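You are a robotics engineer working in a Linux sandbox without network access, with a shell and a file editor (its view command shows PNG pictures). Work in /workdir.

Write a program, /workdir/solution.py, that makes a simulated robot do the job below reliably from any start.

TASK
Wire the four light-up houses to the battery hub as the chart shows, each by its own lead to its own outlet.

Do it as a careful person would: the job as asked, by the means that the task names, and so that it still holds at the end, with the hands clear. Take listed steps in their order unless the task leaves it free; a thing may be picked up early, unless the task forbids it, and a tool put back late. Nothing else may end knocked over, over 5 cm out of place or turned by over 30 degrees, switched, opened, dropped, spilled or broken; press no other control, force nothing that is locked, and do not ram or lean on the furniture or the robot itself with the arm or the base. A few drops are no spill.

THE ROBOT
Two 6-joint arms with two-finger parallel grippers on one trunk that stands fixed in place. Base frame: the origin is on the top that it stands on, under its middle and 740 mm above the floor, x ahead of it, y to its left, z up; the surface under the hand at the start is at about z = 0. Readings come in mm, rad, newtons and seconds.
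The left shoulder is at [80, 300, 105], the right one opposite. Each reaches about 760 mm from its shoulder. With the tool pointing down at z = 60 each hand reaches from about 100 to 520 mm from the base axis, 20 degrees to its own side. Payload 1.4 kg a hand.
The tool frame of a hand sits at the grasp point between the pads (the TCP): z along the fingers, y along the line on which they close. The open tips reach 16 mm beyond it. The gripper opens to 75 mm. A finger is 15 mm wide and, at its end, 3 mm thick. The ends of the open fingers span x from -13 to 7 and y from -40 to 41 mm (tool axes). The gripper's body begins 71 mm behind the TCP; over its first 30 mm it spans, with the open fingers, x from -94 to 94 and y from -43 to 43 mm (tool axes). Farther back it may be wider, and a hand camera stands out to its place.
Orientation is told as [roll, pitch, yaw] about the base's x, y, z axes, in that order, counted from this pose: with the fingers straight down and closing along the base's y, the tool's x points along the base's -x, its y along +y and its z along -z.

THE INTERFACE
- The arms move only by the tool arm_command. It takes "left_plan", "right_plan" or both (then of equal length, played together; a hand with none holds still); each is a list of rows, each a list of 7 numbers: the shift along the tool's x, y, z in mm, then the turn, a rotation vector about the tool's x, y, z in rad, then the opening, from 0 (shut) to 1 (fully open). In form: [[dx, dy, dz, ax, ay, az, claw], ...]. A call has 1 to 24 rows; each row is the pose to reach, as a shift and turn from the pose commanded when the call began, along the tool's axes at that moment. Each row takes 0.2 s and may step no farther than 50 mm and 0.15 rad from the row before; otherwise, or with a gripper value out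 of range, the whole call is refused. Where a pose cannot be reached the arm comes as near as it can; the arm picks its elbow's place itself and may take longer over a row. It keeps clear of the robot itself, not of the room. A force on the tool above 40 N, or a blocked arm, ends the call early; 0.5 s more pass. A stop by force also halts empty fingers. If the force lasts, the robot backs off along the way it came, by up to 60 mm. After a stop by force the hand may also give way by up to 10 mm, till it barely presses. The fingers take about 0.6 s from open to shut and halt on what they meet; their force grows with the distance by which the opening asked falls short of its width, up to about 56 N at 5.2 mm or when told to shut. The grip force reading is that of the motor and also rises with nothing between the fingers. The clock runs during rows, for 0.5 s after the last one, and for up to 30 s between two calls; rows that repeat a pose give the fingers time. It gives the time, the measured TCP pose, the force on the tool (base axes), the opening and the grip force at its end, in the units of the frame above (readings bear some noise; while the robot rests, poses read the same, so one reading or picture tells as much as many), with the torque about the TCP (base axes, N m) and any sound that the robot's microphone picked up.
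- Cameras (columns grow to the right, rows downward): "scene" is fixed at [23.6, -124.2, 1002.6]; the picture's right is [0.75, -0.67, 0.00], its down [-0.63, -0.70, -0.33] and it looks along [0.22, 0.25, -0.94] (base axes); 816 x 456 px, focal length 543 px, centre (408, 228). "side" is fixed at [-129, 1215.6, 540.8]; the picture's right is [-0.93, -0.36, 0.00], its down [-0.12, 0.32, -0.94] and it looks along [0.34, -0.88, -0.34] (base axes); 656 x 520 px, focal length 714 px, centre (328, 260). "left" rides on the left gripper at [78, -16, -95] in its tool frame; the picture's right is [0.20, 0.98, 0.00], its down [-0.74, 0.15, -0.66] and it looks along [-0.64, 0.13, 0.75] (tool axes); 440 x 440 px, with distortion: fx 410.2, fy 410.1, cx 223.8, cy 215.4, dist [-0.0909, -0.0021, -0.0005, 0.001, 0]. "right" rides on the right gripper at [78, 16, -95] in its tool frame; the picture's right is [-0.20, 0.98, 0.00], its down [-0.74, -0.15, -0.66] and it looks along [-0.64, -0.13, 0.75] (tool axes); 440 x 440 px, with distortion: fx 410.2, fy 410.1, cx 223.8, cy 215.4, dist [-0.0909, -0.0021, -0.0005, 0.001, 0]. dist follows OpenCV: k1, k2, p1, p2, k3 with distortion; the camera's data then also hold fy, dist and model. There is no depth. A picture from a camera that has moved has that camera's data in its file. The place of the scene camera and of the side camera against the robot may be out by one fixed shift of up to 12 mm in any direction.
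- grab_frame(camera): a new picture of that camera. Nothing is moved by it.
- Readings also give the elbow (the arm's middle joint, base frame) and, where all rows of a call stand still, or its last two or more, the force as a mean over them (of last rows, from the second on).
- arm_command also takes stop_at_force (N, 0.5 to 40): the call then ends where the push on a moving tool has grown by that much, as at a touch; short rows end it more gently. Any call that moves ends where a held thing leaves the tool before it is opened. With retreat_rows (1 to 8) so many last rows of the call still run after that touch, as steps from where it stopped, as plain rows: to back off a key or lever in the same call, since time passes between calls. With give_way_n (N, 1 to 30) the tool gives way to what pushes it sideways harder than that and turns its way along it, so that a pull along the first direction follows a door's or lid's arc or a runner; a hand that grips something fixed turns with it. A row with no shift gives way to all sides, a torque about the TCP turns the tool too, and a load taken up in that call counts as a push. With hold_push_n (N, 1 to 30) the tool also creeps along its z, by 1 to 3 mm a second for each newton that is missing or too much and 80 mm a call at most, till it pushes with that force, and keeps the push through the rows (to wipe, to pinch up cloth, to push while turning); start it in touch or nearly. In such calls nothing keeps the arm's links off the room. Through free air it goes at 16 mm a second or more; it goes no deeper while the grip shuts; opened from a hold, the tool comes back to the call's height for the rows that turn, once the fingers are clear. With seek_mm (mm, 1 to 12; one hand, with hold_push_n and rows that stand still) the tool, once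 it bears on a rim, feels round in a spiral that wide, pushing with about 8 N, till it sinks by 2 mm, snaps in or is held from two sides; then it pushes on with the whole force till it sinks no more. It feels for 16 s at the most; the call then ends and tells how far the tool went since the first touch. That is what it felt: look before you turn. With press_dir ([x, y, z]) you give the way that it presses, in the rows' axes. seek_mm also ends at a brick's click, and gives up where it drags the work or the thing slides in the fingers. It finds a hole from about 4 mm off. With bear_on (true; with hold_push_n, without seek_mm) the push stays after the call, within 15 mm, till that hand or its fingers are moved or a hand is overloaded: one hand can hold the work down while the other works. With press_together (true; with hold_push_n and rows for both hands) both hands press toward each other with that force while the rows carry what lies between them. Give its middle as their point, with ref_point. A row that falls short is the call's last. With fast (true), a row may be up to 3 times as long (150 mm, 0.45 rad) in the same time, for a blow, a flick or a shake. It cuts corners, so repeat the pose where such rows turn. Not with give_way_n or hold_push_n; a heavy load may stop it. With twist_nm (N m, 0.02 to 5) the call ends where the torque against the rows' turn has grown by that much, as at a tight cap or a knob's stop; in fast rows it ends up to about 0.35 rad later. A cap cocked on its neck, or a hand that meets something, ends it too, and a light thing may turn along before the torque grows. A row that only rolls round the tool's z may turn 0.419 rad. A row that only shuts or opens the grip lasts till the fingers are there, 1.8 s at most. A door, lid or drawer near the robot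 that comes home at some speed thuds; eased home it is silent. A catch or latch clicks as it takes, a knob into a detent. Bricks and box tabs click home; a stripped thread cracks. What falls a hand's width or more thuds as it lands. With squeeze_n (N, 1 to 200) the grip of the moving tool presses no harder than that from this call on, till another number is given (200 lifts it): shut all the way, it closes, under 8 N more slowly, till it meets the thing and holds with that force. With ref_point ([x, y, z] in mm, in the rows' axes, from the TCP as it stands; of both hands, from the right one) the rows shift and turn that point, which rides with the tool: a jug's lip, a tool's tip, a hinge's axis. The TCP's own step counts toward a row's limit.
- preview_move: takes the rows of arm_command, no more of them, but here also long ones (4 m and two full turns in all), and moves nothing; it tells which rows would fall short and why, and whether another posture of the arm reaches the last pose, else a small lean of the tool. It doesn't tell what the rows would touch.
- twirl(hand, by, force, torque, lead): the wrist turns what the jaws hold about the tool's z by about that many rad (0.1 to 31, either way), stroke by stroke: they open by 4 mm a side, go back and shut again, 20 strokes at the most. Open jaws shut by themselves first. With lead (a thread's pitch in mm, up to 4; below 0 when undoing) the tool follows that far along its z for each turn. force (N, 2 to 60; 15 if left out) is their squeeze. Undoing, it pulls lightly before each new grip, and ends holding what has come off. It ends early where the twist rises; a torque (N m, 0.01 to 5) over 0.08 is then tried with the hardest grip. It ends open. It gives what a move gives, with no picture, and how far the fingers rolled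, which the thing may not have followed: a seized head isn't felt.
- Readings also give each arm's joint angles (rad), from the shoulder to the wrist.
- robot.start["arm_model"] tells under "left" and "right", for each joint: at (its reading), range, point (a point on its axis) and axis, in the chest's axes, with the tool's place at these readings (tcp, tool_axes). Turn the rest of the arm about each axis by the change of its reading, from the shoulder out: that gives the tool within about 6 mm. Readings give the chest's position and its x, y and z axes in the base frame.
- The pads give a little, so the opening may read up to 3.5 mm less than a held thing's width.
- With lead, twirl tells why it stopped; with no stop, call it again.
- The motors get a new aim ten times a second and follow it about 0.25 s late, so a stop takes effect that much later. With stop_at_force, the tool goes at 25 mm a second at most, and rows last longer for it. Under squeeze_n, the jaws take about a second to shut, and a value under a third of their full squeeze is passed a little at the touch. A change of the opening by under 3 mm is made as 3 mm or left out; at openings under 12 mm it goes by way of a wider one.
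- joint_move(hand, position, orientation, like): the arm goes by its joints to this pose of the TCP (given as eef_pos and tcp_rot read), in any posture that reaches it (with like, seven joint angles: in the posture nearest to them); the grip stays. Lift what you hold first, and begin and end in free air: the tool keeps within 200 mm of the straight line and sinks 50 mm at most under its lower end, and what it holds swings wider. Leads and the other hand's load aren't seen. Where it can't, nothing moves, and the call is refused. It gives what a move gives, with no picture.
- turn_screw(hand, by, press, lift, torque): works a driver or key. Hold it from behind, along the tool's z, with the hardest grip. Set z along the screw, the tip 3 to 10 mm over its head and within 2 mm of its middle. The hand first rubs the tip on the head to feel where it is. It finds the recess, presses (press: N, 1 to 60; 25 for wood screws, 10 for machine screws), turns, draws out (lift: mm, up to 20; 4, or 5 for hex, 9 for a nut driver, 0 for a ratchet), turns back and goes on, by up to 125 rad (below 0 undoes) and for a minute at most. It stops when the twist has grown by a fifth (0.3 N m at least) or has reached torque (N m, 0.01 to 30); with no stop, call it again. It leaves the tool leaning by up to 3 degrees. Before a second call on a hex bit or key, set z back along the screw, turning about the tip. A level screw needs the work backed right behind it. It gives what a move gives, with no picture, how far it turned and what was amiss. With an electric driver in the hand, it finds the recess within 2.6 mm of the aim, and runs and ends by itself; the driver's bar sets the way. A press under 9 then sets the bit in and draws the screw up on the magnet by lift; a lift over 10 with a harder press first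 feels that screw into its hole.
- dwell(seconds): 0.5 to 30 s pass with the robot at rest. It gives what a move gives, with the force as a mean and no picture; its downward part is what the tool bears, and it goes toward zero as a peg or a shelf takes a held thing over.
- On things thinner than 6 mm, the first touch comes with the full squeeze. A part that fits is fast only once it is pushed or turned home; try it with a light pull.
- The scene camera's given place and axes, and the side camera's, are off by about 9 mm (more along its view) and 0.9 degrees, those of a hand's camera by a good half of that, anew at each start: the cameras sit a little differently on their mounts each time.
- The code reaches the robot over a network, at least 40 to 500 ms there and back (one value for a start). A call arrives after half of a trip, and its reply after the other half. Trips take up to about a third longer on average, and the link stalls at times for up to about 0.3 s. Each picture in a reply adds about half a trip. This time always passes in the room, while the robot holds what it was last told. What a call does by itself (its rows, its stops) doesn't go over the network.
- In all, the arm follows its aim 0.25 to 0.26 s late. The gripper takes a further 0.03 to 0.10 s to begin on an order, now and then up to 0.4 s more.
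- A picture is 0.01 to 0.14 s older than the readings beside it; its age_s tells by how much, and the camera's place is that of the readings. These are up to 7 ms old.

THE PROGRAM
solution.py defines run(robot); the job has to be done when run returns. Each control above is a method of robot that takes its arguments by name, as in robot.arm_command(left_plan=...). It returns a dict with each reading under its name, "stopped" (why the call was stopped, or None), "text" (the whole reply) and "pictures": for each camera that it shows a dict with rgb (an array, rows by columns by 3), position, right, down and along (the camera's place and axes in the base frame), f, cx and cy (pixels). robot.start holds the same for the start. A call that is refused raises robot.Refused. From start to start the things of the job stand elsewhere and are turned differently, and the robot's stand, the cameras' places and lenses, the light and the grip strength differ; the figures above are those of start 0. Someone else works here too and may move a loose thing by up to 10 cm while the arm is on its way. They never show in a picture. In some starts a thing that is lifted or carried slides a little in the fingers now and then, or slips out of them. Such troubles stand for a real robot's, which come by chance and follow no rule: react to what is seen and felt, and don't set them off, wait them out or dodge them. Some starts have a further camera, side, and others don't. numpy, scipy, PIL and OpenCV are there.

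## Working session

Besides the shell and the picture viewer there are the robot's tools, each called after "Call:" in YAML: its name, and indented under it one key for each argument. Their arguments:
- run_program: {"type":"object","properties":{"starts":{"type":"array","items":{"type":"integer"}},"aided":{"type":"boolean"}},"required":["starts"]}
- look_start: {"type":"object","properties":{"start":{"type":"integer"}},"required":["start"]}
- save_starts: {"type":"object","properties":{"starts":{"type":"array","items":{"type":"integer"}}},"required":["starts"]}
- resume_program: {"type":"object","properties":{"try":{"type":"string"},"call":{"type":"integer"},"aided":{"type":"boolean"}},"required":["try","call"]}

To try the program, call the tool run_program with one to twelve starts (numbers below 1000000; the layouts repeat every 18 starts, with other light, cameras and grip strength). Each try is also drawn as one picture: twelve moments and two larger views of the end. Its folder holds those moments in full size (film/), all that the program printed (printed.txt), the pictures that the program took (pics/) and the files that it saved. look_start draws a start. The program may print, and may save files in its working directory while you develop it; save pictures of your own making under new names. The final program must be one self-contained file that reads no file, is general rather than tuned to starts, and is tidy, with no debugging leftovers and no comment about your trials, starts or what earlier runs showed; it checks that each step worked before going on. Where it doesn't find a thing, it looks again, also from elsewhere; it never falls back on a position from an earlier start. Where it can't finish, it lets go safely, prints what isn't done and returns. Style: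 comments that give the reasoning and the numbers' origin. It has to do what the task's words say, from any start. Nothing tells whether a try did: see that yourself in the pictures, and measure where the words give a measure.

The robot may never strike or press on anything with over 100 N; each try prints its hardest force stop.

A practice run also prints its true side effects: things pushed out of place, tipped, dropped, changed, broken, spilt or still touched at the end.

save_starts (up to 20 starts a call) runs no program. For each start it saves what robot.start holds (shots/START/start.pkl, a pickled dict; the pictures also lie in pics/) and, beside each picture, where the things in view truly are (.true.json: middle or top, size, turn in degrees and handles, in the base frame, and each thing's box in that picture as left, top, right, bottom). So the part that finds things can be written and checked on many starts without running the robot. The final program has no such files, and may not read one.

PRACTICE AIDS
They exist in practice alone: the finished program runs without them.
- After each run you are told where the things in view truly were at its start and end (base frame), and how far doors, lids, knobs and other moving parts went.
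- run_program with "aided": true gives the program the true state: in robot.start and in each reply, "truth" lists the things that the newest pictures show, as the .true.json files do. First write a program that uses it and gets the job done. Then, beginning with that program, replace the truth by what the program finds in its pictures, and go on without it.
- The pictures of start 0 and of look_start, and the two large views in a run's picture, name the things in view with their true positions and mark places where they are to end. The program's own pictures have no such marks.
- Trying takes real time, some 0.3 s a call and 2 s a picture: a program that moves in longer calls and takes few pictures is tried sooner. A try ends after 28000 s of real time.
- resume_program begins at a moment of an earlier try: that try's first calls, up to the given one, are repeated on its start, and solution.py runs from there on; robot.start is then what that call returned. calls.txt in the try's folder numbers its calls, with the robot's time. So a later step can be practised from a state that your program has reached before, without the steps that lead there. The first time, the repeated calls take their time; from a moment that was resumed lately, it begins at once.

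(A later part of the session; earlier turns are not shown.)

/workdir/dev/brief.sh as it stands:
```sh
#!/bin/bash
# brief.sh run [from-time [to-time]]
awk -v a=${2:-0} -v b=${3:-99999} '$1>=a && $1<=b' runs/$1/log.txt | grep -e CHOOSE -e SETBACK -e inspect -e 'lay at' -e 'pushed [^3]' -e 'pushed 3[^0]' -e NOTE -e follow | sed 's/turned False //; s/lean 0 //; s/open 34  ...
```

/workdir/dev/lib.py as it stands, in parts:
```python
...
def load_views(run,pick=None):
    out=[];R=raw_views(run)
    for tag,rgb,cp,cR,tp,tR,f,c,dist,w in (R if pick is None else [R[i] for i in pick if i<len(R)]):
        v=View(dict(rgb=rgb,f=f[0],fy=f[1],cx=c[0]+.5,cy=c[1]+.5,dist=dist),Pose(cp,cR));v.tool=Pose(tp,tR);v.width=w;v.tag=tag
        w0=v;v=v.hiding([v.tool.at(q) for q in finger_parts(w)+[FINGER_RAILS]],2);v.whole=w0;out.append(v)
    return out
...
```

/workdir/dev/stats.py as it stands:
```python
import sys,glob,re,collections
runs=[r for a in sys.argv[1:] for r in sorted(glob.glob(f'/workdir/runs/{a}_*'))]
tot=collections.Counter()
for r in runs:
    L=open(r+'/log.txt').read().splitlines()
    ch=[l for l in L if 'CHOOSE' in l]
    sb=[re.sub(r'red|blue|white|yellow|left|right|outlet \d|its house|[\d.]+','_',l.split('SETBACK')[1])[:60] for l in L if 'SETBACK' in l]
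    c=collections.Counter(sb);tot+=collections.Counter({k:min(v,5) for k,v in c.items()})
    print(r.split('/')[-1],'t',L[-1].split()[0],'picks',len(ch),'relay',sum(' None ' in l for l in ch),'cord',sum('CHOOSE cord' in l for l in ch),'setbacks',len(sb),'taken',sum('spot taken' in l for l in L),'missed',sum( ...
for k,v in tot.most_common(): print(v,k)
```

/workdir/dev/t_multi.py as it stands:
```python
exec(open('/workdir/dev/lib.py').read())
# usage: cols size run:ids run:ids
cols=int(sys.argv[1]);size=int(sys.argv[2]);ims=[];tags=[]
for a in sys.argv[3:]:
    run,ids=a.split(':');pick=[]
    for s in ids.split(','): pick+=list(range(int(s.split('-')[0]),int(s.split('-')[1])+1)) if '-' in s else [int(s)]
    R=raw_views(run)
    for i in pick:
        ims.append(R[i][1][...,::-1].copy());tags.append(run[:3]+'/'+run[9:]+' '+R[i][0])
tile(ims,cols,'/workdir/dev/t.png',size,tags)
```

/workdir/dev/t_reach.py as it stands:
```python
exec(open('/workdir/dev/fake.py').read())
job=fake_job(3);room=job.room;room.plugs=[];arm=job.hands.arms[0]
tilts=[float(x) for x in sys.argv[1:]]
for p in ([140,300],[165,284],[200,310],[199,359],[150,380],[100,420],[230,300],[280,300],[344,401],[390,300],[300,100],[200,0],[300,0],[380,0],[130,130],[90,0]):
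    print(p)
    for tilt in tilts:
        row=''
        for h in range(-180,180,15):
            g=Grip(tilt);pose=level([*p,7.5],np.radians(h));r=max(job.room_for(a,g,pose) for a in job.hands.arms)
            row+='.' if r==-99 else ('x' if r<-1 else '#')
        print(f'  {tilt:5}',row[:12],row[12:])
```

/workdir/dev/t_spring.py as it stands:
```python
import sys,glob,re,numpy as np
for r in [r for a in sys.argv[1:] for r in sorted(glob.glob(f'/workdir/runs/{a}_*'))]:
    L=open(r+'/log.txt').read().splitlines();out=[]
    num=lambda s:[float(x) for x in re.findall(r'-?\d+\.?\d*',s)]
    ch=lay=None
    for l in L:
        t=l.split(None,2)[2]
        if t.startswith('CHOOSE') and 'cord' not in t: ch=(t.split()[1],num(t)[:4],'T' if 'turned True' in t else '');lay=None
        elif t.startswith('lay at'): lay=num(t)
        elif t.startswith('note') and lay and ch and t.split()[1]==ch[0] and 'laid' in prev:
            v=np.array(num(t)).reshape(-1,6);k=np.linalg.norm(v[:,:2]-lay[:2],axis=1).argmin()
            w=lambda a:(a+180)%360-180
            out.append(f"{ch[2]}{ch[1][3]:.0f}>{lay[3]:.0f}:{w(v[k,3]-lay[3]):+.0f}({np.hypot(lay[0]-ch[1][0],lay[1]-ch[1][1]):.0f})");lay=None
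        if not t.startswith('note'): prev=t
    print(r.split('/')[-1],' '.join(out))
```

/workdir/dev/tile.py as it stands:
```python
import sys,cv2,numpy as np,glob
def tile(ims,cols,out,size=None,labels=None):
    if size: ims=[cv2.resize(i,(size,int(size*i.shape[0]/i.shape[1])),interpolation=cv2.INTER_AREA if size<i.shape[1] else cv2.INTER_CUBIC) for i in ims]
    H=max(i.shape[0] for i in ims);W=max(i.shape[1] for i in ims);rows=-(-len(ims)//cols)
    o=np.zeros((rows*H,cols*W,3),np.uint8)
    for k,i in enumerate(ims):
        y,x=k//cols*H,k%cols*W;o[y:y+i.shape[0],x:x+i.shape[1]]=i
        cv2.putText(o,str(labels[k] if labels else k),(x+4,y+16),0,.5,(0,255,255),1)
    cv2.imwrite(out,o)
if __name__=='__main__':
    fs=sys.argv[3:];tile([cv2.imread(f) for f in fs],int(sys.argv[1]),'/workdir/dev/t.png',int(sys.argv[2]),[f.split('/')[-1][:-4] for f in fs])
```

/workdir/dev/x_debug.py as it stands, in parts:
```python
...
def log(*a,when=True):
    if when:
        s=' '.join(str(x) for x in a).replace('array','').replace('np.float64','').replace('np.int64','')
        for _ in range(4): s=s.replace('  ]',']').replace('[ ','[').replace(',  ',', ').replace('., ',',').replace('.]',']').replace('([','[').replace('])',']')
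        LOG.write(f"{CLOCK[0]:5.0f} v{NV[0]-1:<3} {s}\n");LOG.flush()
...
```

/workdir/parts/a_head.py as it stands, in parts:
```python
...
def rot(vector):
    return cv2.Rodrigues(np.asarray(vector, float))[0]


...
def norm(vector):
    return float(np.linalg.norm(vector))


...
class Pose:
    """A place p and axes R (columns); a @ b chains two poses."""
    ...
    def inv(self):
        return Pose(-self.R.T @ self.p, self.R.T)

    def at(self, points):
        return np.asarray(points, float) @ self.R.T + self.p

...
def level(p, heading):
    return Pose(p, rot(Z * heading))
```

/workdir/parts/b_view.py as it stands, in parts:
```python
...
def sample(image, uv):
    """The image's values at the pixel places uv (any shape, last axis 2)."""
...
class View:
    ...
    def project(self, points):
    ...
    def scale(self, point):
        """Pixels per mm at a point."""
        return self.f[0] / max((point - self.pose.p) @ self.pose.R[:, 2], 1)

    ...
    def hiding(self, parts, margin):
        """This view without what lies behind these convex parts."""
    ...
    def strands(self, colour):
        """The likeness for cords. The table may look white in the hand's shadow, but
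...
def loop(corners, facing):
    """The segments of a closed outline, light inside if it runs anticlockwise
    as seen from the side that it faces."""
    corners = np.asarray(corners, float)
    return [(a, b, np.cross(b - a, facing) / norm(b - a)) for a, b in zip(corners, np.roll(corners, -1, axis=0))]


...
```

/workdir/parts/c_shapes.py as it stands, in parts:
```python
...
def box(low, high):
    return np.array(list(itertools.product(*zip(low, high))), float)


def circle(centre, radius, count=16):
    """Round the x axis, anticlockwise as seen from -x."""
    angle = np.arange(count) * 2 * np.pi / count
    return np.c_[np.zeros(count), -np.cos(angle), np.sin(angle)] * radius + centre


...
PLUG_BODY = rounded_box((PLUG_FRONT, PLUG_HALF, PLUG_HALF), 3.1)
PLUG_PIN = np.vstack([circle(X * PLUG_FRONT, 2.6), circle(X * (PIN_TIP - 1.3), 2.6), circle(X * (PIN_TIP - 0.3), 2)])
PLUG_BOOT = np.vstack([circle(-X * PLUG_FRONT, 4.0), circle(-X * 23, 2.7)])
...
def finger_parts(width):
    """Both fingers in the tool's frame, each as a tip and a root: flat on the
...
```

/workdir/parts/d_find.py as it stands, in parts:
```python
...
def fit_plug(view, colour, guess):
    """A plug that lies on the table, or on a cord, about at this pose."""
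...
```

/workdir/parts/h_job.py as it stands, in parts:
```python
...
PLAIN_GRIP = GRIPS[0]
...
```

View /workdir/dev/t.png

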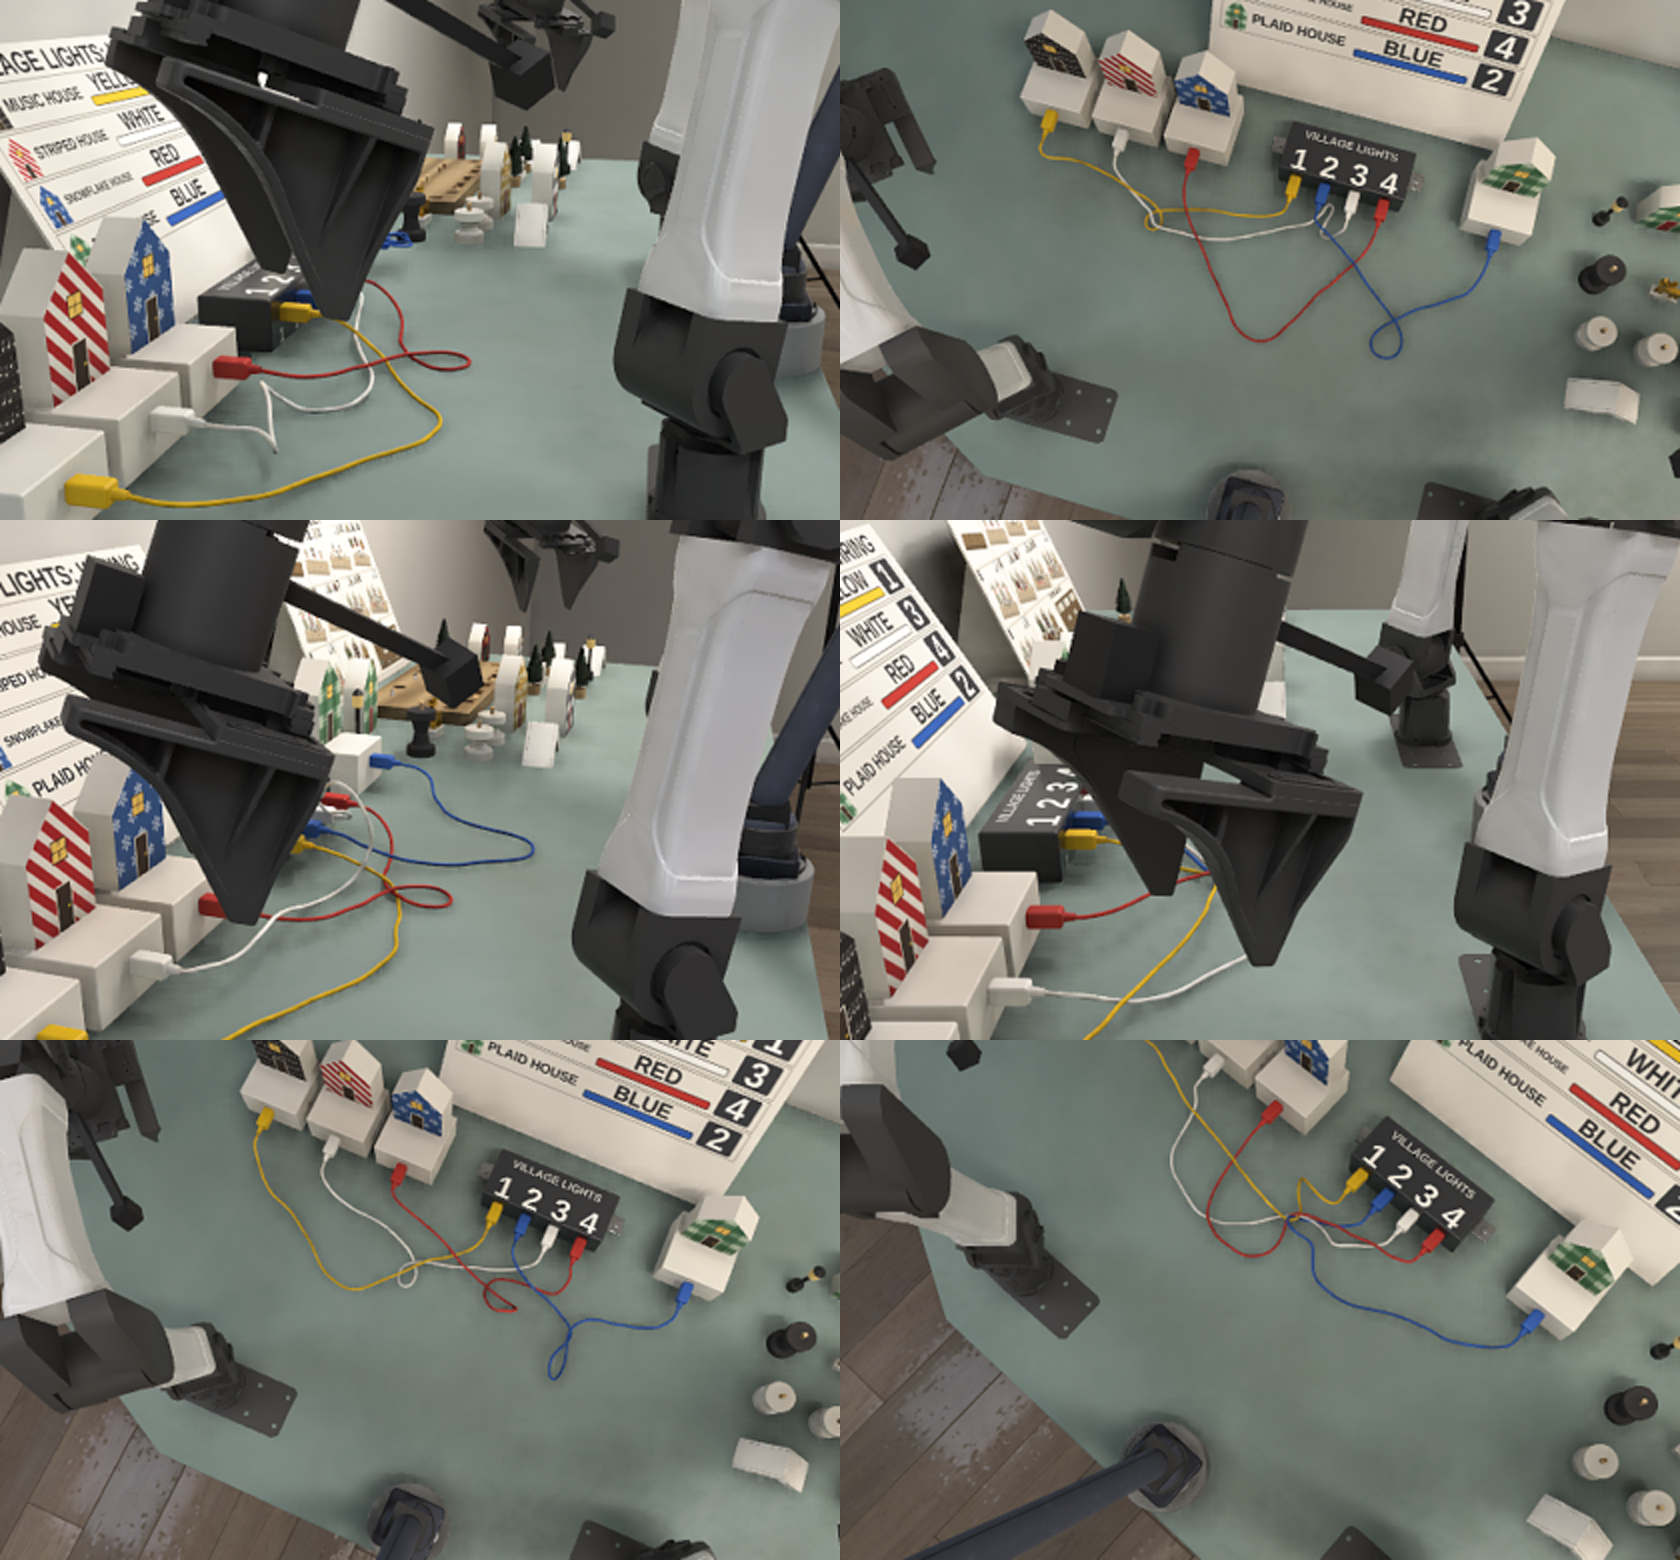

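```bash
cd /workdir && cat > dev/t_depth.py <<'E'
import sys,glob,re,numpy as np
num=lambda s:[float(x) for x in re.findall(r'-?\d+\.?\d*',s)]
for r in [r for a in sys.argv[1:] for r in sorted(glob.glob(f'/workdir/runs/{a}_*'))]:
    L=[l.split(None,2)[2] for l in open(r+'/log.txt').read().splitlines()];S={};cur='';push=None
    for t in L:
        if t.startswith('pushed'): push=t.split()[1]
        elif t.startswith('tip') and push: cur+=f"{'' if push=='30' else '+'}{num(t)[0]:.1f}";push=None
        elif t.startswith('inspect'):
            k=t.split()[1][0]+('H' if 'house' in t else 'o');S.setdefault(k,[]).append((cur+'>' if cur else '')+f"{num(t[t.index('['):])[0]:.1f}");cur=''
    print(r.split('/')[-1][:3]+'/'+r.split('start')[-1],' | '.join(k+' '+','.join(v[:1]+v[1:][-2:]) for k,v in sorted(S.items())))
E
python3 dev/t_depth.py 025 027; head -c 1500 runs/027_start4/calls.txt; grep -c . runs/027_start4/calls.txt; grep -i -e click -e sound runs/027_start4/calls.txt | head
```

```text
025/26 bH 10.0>0.5,0.2 | bo 10.3>0.3,-0.3 | rH 10.3>1.1,0.4 | ro 9.8>-0.3,0.2 | wH 8.1>-1.0,-0.1 | wo 9.5>0.2,-0.1 | yH 10.0>1.2,0.0 | yo 10.3>0.4,-0.2
025/27 bH 9.1>0.6,-0.0,0.0 | bo 10.2>0.5,0.2,-0.1 | rH 10.7>1.5,-0.6 | ro 9.5>0.4,10.7>0.3,0.4 | wH 8.3>-0.1,-0.3 | wo 8.6>-0.7,-0.2,-0.3 | yH 10.2>1.3,-0.1 | yo 10.3>0.1,0.1,-0.1
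025/29 bH 10.7>1.5,0.3 | bo 10.1>0.4,0.0 | rH 9.7>0.9,0.0 | ro 11.0>0.4,0.0 | wH 8.3>-0.6,-0.6 | wo 8.2>-1.6,-0.8 | yH 9.6>1.2,-0.0 | yo 10.6>0.3,-0.1
025/31 bH 9.9>1.0,0.0 | bo 9.4>0.4,0.2 | rH 10.1>1.2,0.4 | ro 10.4>0.1,0.3 | wH 9.0>-0.4,-0.3 | wo 9.1>0.2,-0.1 | yH 9.6>0.9,0.1 | yo 10.2>0.1,0.1
025/33 bH 10.2>1.1,0.1 | bo 9.8>0.0,0.0 | rH 9.3>0.8,0.0 | ro 7.0+7.0+7.0>0.2,0.2 | wH 8.6>-0.3,-0.3 | wo 9.2>0.1,-0.0 | yH 9.3>0.9,-0.0 | yo 10.0>0.3,0.2
025/38 bH 10.2>1.0,0.2 | bo 10.2>0.0,-0.3 | rH 9.7>0.4,0.3 | ro 10.0>-0.2,0.4 | wH 8.9>-0.3,-0.3 | wo 8.3>-0.3,0.0 | yH 10.0>1.7,0.4 | yo 10.8>0.2,-0.4
027/10 bH 9.8>1.3,0.1 | bo 5.9+6.1+6.1>-4.0,7.8>-1.0,-0.4 | rH 9.6>1.1,0.3 | ro 10.5>0.3,0.1 | wH 8.8>0.3,-0.5 | wo 9.8>-0.6,0.1 | yH 9.7>0.8,0.1 | yo 10.5>0.3,-0.3
027/12 bH 9.8>0.9,-0.1 | bo 10.1>0.1,-0.0 | rH 10.1>1.3,0.1 | ro 9.3>-0.1,0.3 | wH 8.8>-0.2,-0.1 | wo 8.9>0.1,0.0 | yH 9.9>1.6,-0.2 | yo 10.4>0.1,-0.2
027/14 bo 10.3>0.2 | rH 9.4>0.7 | ro 10.8>0.3 | wH 9.3>0.9 | wo 8.9>0.0 | yH 9.3>0.6 | yo 10.5>0.3
027/16 bo -3.3,10.0>0.4 | rH 9.6>1.0 | ro 2.2+2.2+2.2>-8.3,-2.0,9.8>0.1 | wH 8.5>-0.9 | wo 8.3>-0.9,-0.2 | yH 10.4>1.3 | yo 10.4>0.4,-0.9
027/17 bH 10.1>0.9,-0.0 | bo 9.1>-1.1,-0.3 | rH 10.1>0.8,0.2 | ro 9.5>-0.2,-0.7 | wH 9.2>-0.8,-0.2 | wo 9.5>-0.1,-0.0 | yH 9.7>0.8,-0.0 | yo 10.4>0.2,-0.0
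027/27 bH 9.0>0.7,-0.1 | bo 10.2>0.6,-0.0 | rH 10.7>1.6,0.3 | ro 9.2>0.2,0.3 | wH 8.2>0.1,-0.1 | wo 9.1>0.3,0.0 | yH 10.3>0.7,0.2 | yo 9.9>0.1,-0.1
027/3 bH 10.2>0.4,0.1 | bo 9.9>0.0,-0.1 | rH 10.3>1.5,0.5 | ro 8.7>-0.5,0.4 | wH 8.8>0.2,0.4 | wo 8.4>0.2,-0.2 | yH 10.2>1.3,0.3 | yo 9.3>-0.1,-0.3
027/4 bH 8.2>-0.1,-1.7,0.1 | bo 9.1>-0.8,-0.1 | rH 11.0>1.9,0.5 | ro 9.6>-0.1,0.2 | wH 8.6>0.4,0.2 | wo 9.6>0.2,0.0 | yH 11.0>0.9,0.3 | yo 10.6>0.3,0.1
027/6 bH 10.5>1.4,0.3 | bo 6.9+7.5>-3.8,8.3>-0.4,-0.3 | rH 8.8>1.0,0.2 | ro 10.0>0.4,0.2,0.1 | wH 9.1>-0.4,-0.2 | wo 9.1>0.2,0.0,0.1 | yH 9.2>0.6,-0.1 | yo 10.2>0.0,-0.1,-0.3
027/7 bH 10.3>1.3,0.2 | bo 10.7>0.2,-0.2 | rH 9.8>1.7,-0.1 | ro 10.9>0.3,0.2 | wH 8.4>-0.7,-0.4 | wo 8.6>0.0,0.1 | yH 9.9>1.3,0.0 | yo 11.0>-0.4,-0.1
1 2.5 s arm_command
2 4.8 s arm_command
3 7.8 s arm_command
4 9.5 s arm_command
5 9.8 s grab_frame
6 13.2 s arm_command
7 13.6 s grab_frame
8 16.8 s arm_command
9 17.1 s grab_frame
10 20.0 s arm_command
11 20.4 s grab_frame
12 25.2 s arm_command
13 25.6 s grab_frame
14 29.1 s arm_command
15 29.4 s grab_frame
16 33.1 s arm_command
17 33.4 s grab_frame
18 36.9 s arm_command
19 37.2 s grab_frame
20 44.1 s arm_command
21 47.6 s arm_command
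22 47.9 s grab_frame
23 51.8 s arm_command
24 52.1 s grab_frame
25 56.4 s arm_command
26 56.7 s grab_frame
27 62.6 s arm_command
28 67.5 s arm_command
29 67.9 s grab_frame
30 72.0 s arm_command
31 72.3 s grab_frame
32 86.6 s arm_command
33 88.4 s arm_command
34 90.3 s arm_command
35 92.3 s arm_command
36 92.7 s grab_frame
37 96.7 s arm_command
38 97.1 s grab_frame
39 100.0 s arm_command
40 100.4 s grab_frame
41 103.8 s arm_command
42 104.1 s grab_frame
43 107.2 s arm_command
44 107.6 s grab_frame
45 113.6 s arm_command
46 115.2 s arm_command
47 115.6 s grab_frame
48 118.6 s arm_command
49 119.0 s grab_frame
50 120.8 s arm_command
51 121.2 s grab_frame
52 122.8 s arm_command
53 123.2 s grab_frame
54 124.8 s arm_command
55 125.1 s grab_frame
56 126.7 s arm_command
57 127.0 s grab_frame
58 129.2 s arm_command
59 129.6 s grab_frame
60 131.8 s arm_command
61 132.1 s grab_frame
62 134.0 s arm_command
63 135.9 s arm_command
64 138.0 s arm_command
65 139.7 s arm_command
66 140.1 s grab_frame
67 143.4 s arm_command
68 144.6 s arm_command
69 146.7 s arm_540
```

```bash
cd /workdir && python3 dev/t_multi.py 4 400 027_start6:202,210,212,213,214,216,217,219 027_start4:194-197; awk '$1>=917 && $1<=962' runs/027_start6/log.txt | cut -c1-130 | grep -v hold
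```

```text
  917 v202     sight [438.8  -0.8   0.1] [-0.4  0.2  0.3] 0.96 184
  917 v202    tip [-4.7 -1.5 -3. ] [0.8  2.1 -1.5]
  917 v202 NOTE missed [-4.7 -1.5 -3. ]
  920 v203     sight [434.5  -1.5   0.3] [-0.3  0.4 -0.3] 0.95 168
  920 v203    tip [-16.    3.8   0.5] [0.  0.1 1. ]
  922 v204     sight [436.    0.6  -0.5] [-0.   0.6 -0. ] 0.93 181
  922 v204    tip [-7.2 -1.3  0.6] [0.   0.1 -0.4]
  924 v205     sight [436.4   0.8  -0.5] [-0.   0.5  0.1] 0.93 176
  924 v205    tip [-6.3 -0.4  0.8] [0.   0.1 -0.2]
  926 v206     sight [436.4   0.5  -0. ] [-0.1  0.4  0.1] 0.94 180
  926 v206    tip [-5.2 -1.1  2. ] [-0.1 -0.1 -0.2]
  928 v207     sight [436.4   0.8  -0.3] [-0.1  0.5  0.1] 0.94 177
  928 v207    tip [-6.2  0.1  0.5] [0.1  0.1 -0.1]
  931 v208     sight [436.4   0.1   0.1] [-0.1  0.4  0.1] 0.94 175
  931 v208    tip [-5.8  0.1  0.9] [0.   0.  -0.1]
  936 v209     sight [438.3  -0.4   0.3] [-0.3  0.3  0.2] 0.94 172
  936 v209    tip [4.9 -1.2  1.7] [2.4 -8.6 -3.8]
  940 v209    pushed 30
  940 v210     sight [436.2   0.    0.4] [-0.2  0.4  0.1] 1.0 129
  940 v210    tip [6.9 -1.6 -1. ] [0.8  5.7 -2.4]
  943 v210    pushed 36
  943 v211     sight [436.6   0.1   0.3] [-0.2  0.4  0.1] 1.0 126
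  943 v211    tip [7.5 -1.8 -0.1] [-0.8  0.2 -1.1]
  948 v212     sight [435.   -2.1   0.6] [-0.2  0.6 -0.2] 1.0 162
  948 v212   inspect blue outlet 2 [-3.8 -0.4  0.3] [-5.4  1.5  1.4] support 0.9 99 inside 1.0
  948 v212 SETBACK the blue plug is not home in outlet 2
  951 v212   travel left 1 legs to [399.  19.  87] miss [-1.1 -0.4 -3.4]
  951 v213     sight [434.9  -1.5   0. ] [-0.2  0.5 -0.4] 1.0 172
  951 v213   inspect blue outlet 2 [-3.9 -0.6  0.7] [-5.1  1.   1.4] support 0.93 96 inside 1.0
  954 v214     sight [430.5   2.1   1.5] [-3.6  5.6 -2.6] 0.33 198
  954 v214 SETBACK a socket could not be made out
  956 v214   travel left 1 legs to [399.  19.  87] miss [0.7  0.6 -0.5]
  956 v215     sight [435.   -1.7   0.4] [-0.2  0.5 -0.4] 1.0 170
  956 v215   inspect blue outlet 2 [-3.8 -0.6  0.6] [-5.1  1.1  1.4] support 0.95 97 inside 1.0
  959 v216     sight [435.8  -0.1  -0.6] [-0.2  0.7  0. ] 1.0 174
  959 v216   inspect blue outlet 2 [-4.  -0.5  0.9] [-5.4  1.4  1.5] support 0.93 104 inside 1.0
  959 v216    down 19 0 miss [1.9 1.8 1.6] [-0.2 -0.1  0.4]
  961 v217     sight [432.4  -0.3   3. ] [-3.2  4.8 -2.9] 0.4 193
  961 v217 SETBACK a socket could not be made out
```

View /workdir/dev/t.png

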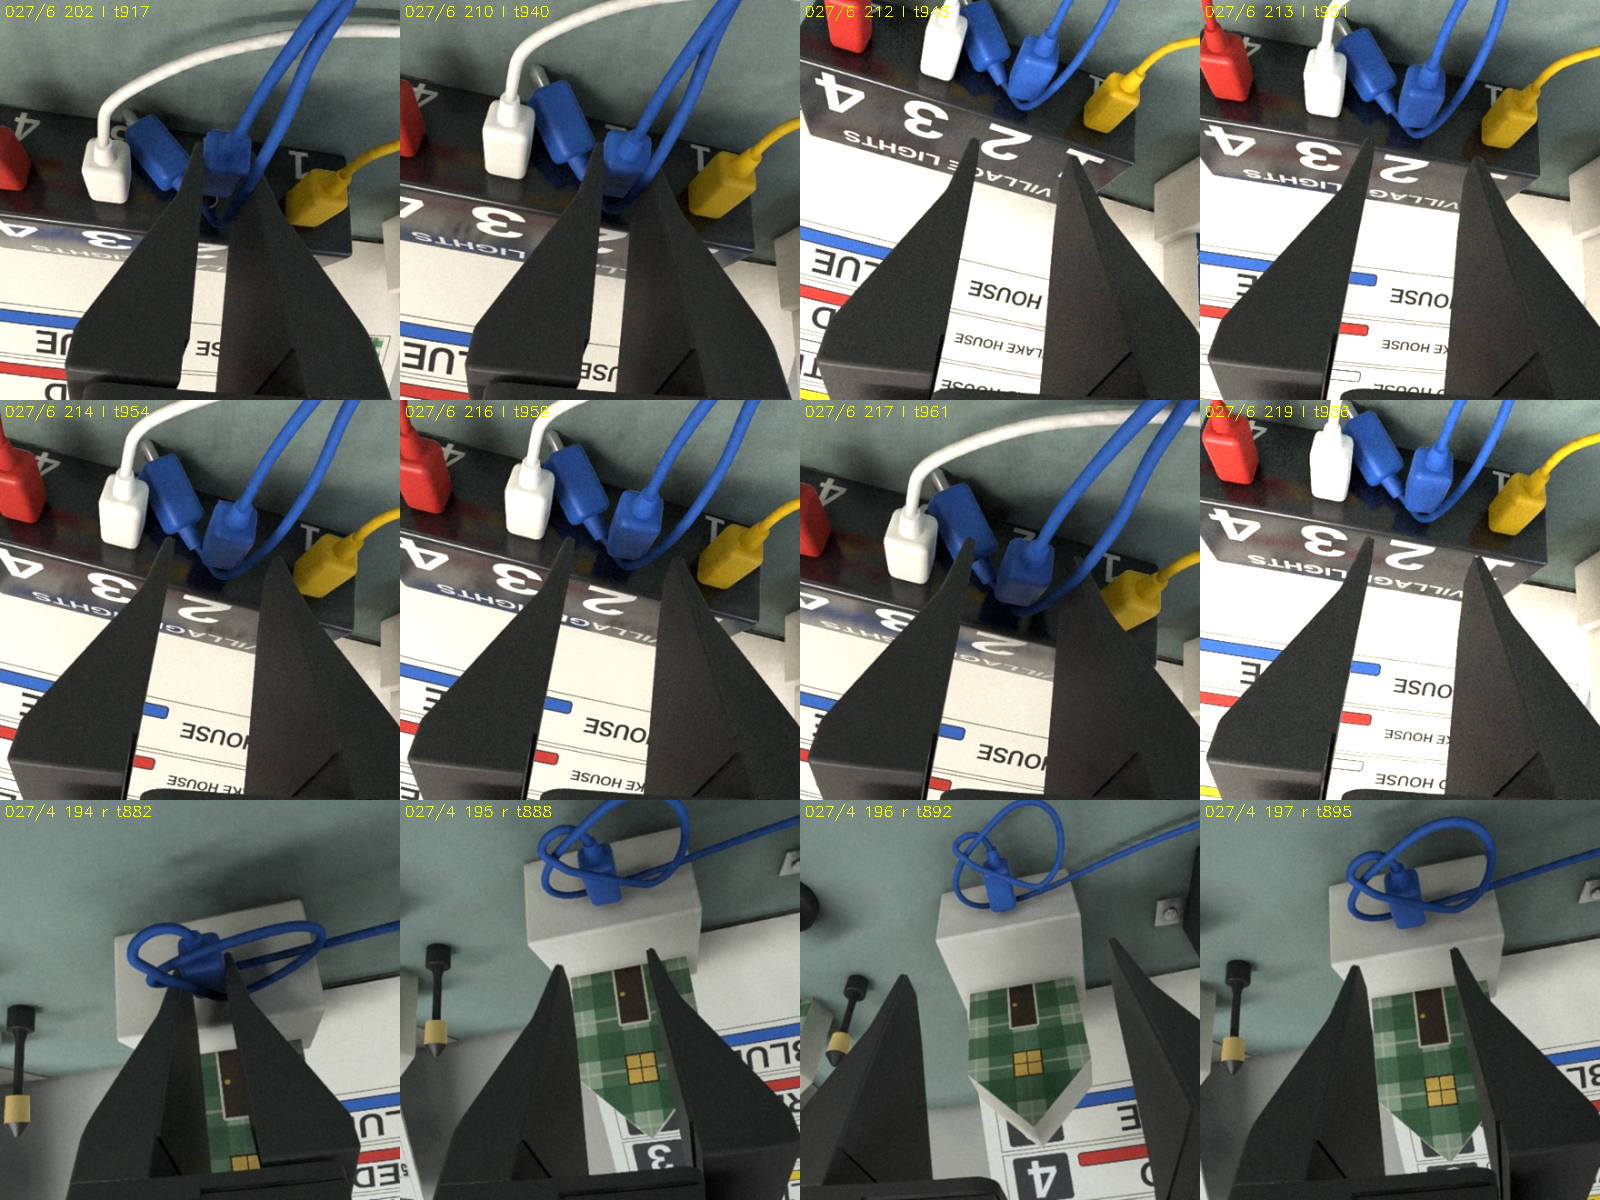

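```bash
cd /workdir && bash dev/brief.sh 027_start10 | grep -B4 -A3 "pushed 36"; awk '$1>=805 && $1<=860' runs/027_start4/log.txt | cut -c1-110 | grep -v fit; python3 dev/t_multi.py 6 280 027_start6:190-198 027_start4:174-186 027_start16:112,113
```

```text
 907 v225 CHOOSE yellow [236. -83. 11] -23 left its house 3.1
 971 v242 inspect yellow its house [0.8 0.4 -0.3] [1.4 -0.1 -0. ] support 0.98 101 inside 1.0
 971 v242 NOTE orders [('b', 0.0)]
 971 v242 CHOOSE blue [77. 105. 9] -126 left lean -0.15 open 26 outlet 2 4.2
 1020 v256 pushed 36
 1022 v257 pushed 42
 1027 v259 inspect blue outlet 2 [-4. 0.1 0.9] [-0.8 -2. -0.8] support 0.94 109 inside 1.0
 1027 v259 SETBACK the blue plug is not home in outlet 2
  805 v173   travel left 1 legs to [247.  22. 134] miss [-0.4  0.5 -0.2]
  805 v174  hunt blue [280.   20.    7.5] True
  805 v174    note blue [[329,37, 1], 112, 0.61, 68)]
  805 v174 CHOOSE blue [329.  37.   1] 112 right tilt 0.5 turned False lean 0 open 34 its house 1.3
  810 v174   travel left 1 legs to [250. 470. 200] miss [-1.3  0.6  0.1]
  820 v174   travel right 2 legs to [337.  15.  57] miss [1.3  0.6 -0.7]
  820 v175    note blue [[325,41, 8], 117, 0.64, 62)]
  823 v176    down 19 0 miss [-5.4  2.8  2. ] [1.4 -0.8  1.4]
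  825 v177    down 19 0 miss [-6.   1.6 -1. ] [0.8 -0.   0.7]
  827 v178    down 19 0 miss [-4.7  1.3  0.2] [0.3 0.  0.1]
  829 v179    down 19 0 miss [-1.3 -1.7 -0.9] [-0.3 -0.2 -3.8]
  832 v180    down 0 0 miss [-1.2  2.1 -3.2] [0.4 -0.  -0.6]
  834 v181    down 0 0 miss [-1.4  2.6 -3.3] [0.3  0.3 -1.1]
  836 v182    down 0 0 miss [-0.4  0.9 -2.2] [0.1 0.3 2. ]
  838 v183    down 0 0 miss [-1.4  1.8 -0.1] [-0.2 -0.  -2.6]
  841 v184     hold [-2.8 -0.1 -1.6] [0.3  4.7 -0.1] w 14.3 known 0.26 best 0.69 97
  844 v185     hold [-2.4 -0.2 -1.2] [-0.6  0.7  0.2] w 14.3 known 0.62 best 0.67 96
  859 v185   travel right 3 legs to [305. -210.   72] miss [0.7  2.9 -0.8]
  859 v186     hold [-2.2 -0.1 -1.4] [-0.2  1.1  0.7] w 14.0 known 0.61 best 0.6 97
```

View /workdir/dev/t.png

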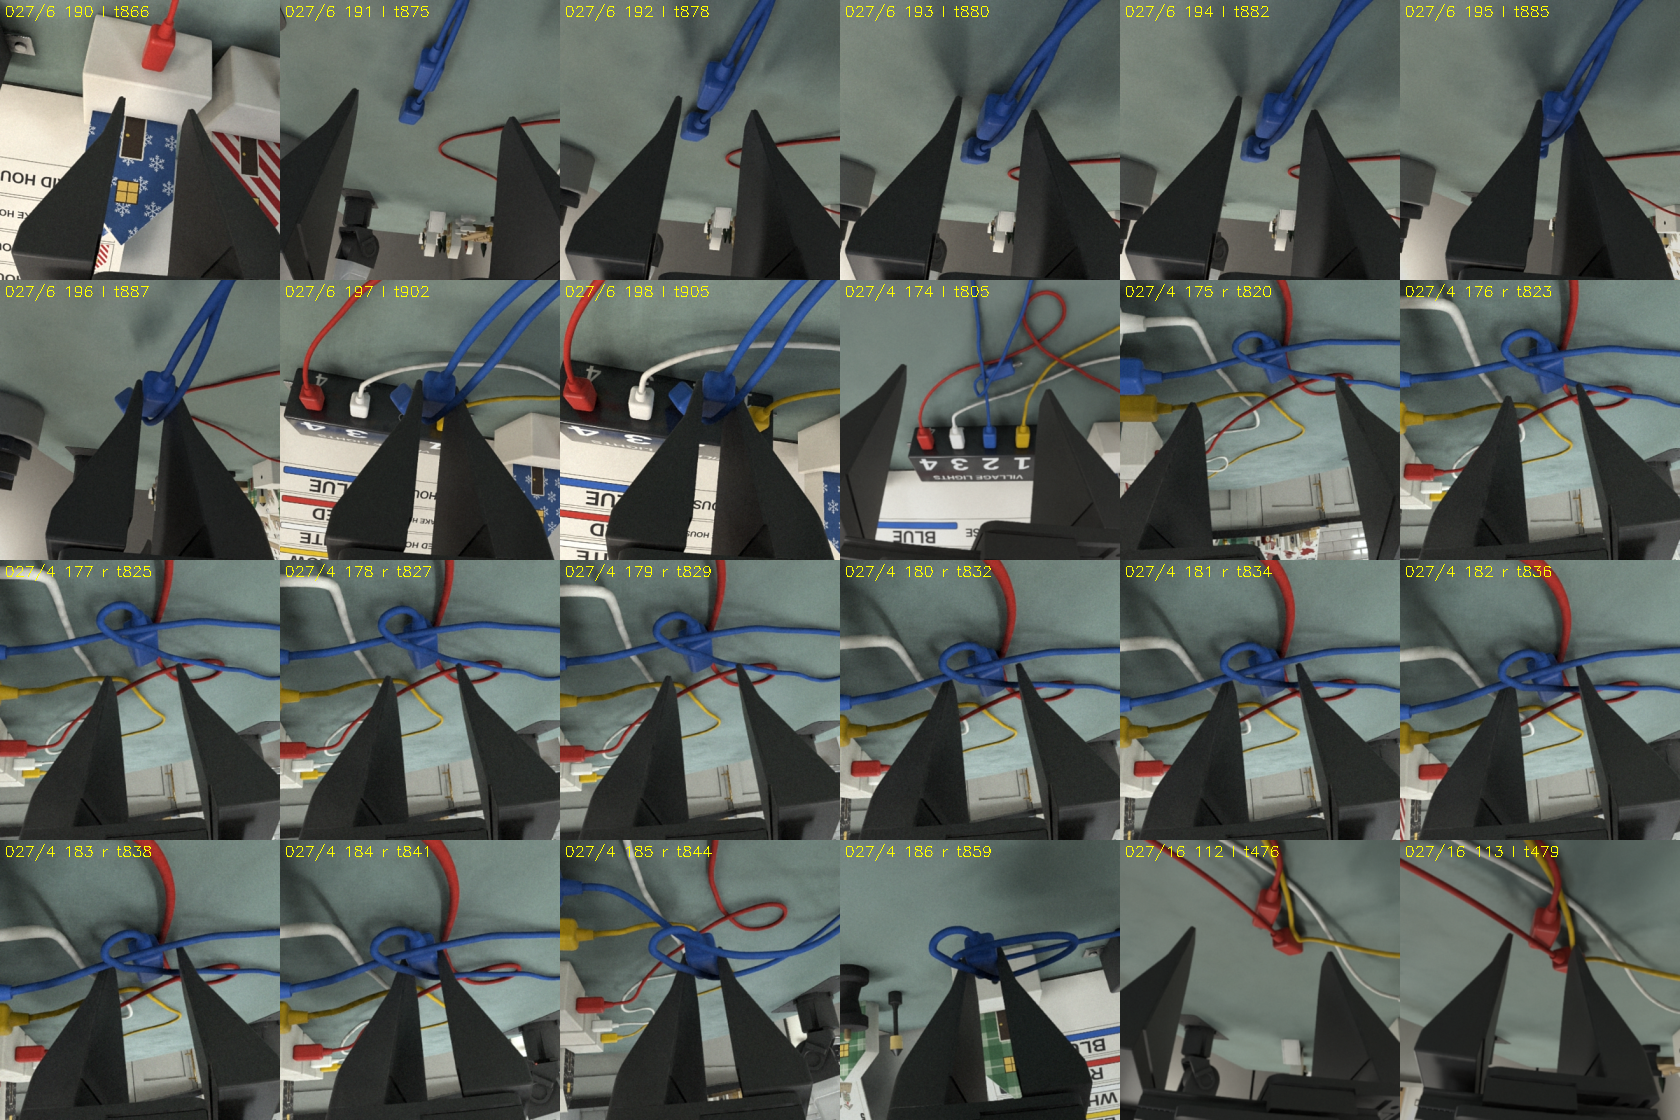

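```bash
cd /workdir && cat dev/t_hang.py dev/ed.py; cp -r parts old/parts_027b
```

```text
exec(open('/workdir/dev/lib.py').read())
import inspect as I,re
src=open('/workdir/parts/d_find.py').read();src=src[src.index('def hanging_cords'):src.index('CORD_Z, CORD_STEP')]
src=re.sub(r'return \(mask \* covered\).sum\(\) > \d+','return (mask*covered).sum()',src);src=re.sub(r'return \{other.*','return max((hangs(o),o) for o in COLOURS if o!=colour)',src);exec(src)
out=[]
for run in sorted(glob.glob('/workdir/runs/0*/views.pkl')):
    run=run.split('/')[-2]
    if run<sys.argv[1]: continue
    R=raw_views(run);pick=[i for i,r in enumerate(R) if 11.5<r[-1]<15.5 and r[4][2]>55 and r[4][0]<335 and i and R[i-1][4][2]<35]
    for v in load_views(run,pick):
        best=None
        for g in (GRIPS[0],GRIPS[6],GRIPS[12],GRIPS[18],GRIPS[24],GRIPS[30]):
            pose=v.tool@g.held
            if abs(pose.R[2,0])>.15: continue
            for c in COLOURS:
                if sample(v.likeness(c),v.project(pose.at(box((-12,-4,3),(0,4,7))))).mean()<.3: continue
                f=fit_shape(v.whole,held_shape(c,v.tool),pose,spread_of([3,.15,3,.03,.08,.015],pose.R),(6,4,3,2,2))
                if best is None or f.support>best[0].support: best=(f,c)
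        if best is None: continue
        n,o=hanging_cords(v,best[1],best[0].pose)
        out.append((float(n),f"{run[:3]}/{run[9:]} {v.tag.split()[0]} {o} {n:.0f}",v.rgb.clip(0,255).astype(np.uint8)[:330,55:385,::-1].copy()))
out.sort(key=lambda o:-o[0]);print(len(out),[round(o[0]) for o in out[:70]])
S=[o for o in out if o[0]<330][:32];tile([o[2] for o in S],8,'/workdir/dev/t.png',210,[o[1] for o in S])
def ed(name,*pairs):
    import glob
    p=glob.glob(f'/workdir/parts/{name}*.py')[0];s=open(p).read()
    for a,b in zip(pairs[::2],pairs[1::2]):
        if isinstance(a,tuple):
            assert s.count(a[0])==1,(name,s.count(a[0]),a[0]);i=s.index(a[0]);j=s.index(a[1],i+1) if a[1] else len(s);s=s[:i]+b+s[j:]
        else:
            assert s.count(a)==1,(name,s.count(a),a);s=s.replace(a,b)
    open(p,'w').write(s)
```

```bash
cd /workdir && cat > dev/picks.py <<'E'
exec(open('/workdir/dev/lib.py').read())
import re
num=lambda s:[float(x) for x in re.findall(r'-?\d+\.?\d*',s)]
def picks(run):
    out=[];cur=None
    for l in open(f'/workdir/runs/{run}/log.txt').read().splitlines():
        _,v,t=l.split(None,2);v=int(v[1:])
        if t.startswith('CHOOSE'):
            cur=None
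            if 'cord' not in t: cur=dict(run=run,colour=t.split()[1],at=np.array(num(t)[:3]),over=None,holds=[],down=False,turned='turned True' in t);out.append(cur)
        elif cur is None: continue
        elif t.startswith('note') and t.split()[1]==cur['colour'] and cur['over'] is None and not cur['down']:
            a=np.array(num(t)).reshape(-1,6);k=np.linalg.norm(a[:,:3]-cur['at'],axis=1).argmin()
            cur['over']=(v,level(a[k,:3],np.radians(a[k,3])))
        elif t.startswith('down'): cur['down']=True
        elif t.startswith('hold') and len(cur['holds'])<3:
            a=num(t);cur['holds'].append((v,PLAIN_GRIP.tool.inv()@Pose(a[:3],rot(np.radians(a[3:6])))))
        elif t.startswith(('SETBACK','tip','lay at','inspect')): cur=None
    return [p for p in out if p['down'] and p['over']]
def all_picks(*names):
    for r in [r.split('/')[-1] for a in names for r in sorted(glob.glob(f'/workdir/runs/{a}_*'))]:
        P=picks(r);ids=sorted({p['over'][0] for p in P}|{h[0] for p in P for h in p['holds']});V=dict(zip(ids,load_views(r,ids)))
        for p in P: yield p,V
def crop(v,pt,h=80):
    u=np.clip(v.project(pt).astype(int),h,440-h);return v.rgb.clip(0,255).astype(np.uint8)[u[1]-h:u[1]+h,u[0]-h:u[0]+h,::-1].copy()
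E
cat > dev/t_own.py <<'E'
exec(open('/workdir/dev/picks.py').read())
def own_near(view,colour,pose):
    along=np.arange(-12,33,1.0);free=view.hiding([pose.at(p) for p in (PLUG_BODY,PLUG_BOOT,PLUG_PIN)],round(1.6*view.scale(pose.p))).free
    grid=np.array([[(x,y,0) for y in np.arange(-12,12.1,1)] for x in along])
    like=sample(view.strands(colour)*free,view.project(pose.at(grid)))
    return (like>0.7).sum()
def own_hang(view,colour,plug):
    stub=np.vstack([circle(-X*22,2.2),circle(-X*40,2.2)]);fingers=[view.tool.at(p) for p in finger_parts(14)]
    inside=cv2.erode(view.whole.free-view.whole.hiding(fingers+[plug.at(box((14,-7,0),(24,7,9)))],0).free,np.ones((3,3)))
    inside*=view.whole.hiding([plug.at(p) for p in (PLUG_BODY,PLUG_BOOT,stub)],7).free
    mask=cv2.morphologyEx(np.uint8(view.strands(colour)>0.7),cv2.MORPH_OPEN,np.ones((6,6)))
    return (mask*inside).sum()
A=[];B=[]
for p,V in all_picks('025','026','027'):
    tag=p['run'][1:3]+'/'+p['run'][9:]
    i,pose=p['over'];v=V[i];pose=fit_plug(v,p['colour'],pose).pose
    A.append((own_near(v,p['colour'],pose),f"{tag} {i}",crop(v,pose.p,70)))
    if len(p['holds'])>1:
        i,h=p['holds'][1];v=V[i];B.append((own_hang(v,p['colour'],v.tool@h),f"{tag} {i}",crop(v,(v.tool@h).p,110)))
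for L in (A,B): L.sort(key=lambda o:-o[0]);print(len(L),[int(o[0]) for o in L[:90]])
S=A[:36]+B[:27];tile([o[2] for o in S],9,'/workdir/dev/t.png',190,[f"{o[1]} {o[0]:.0f}" for o in S])
E
python3 dev/t_own.py
```

```text
Traceback (most recent call last):
  File "/workdir/dev/t_own.py", line 14, in <module>
    for p,V in all_picks('025','026','027'):
               ~~~~~~~~~^^^^^^^^^^^^^^^^^^^
  File "<string>", line 22, in all_picks
  File "<string>", line 7, in picks
ValueError: invalid literal for int() with base 10: '.59'
```

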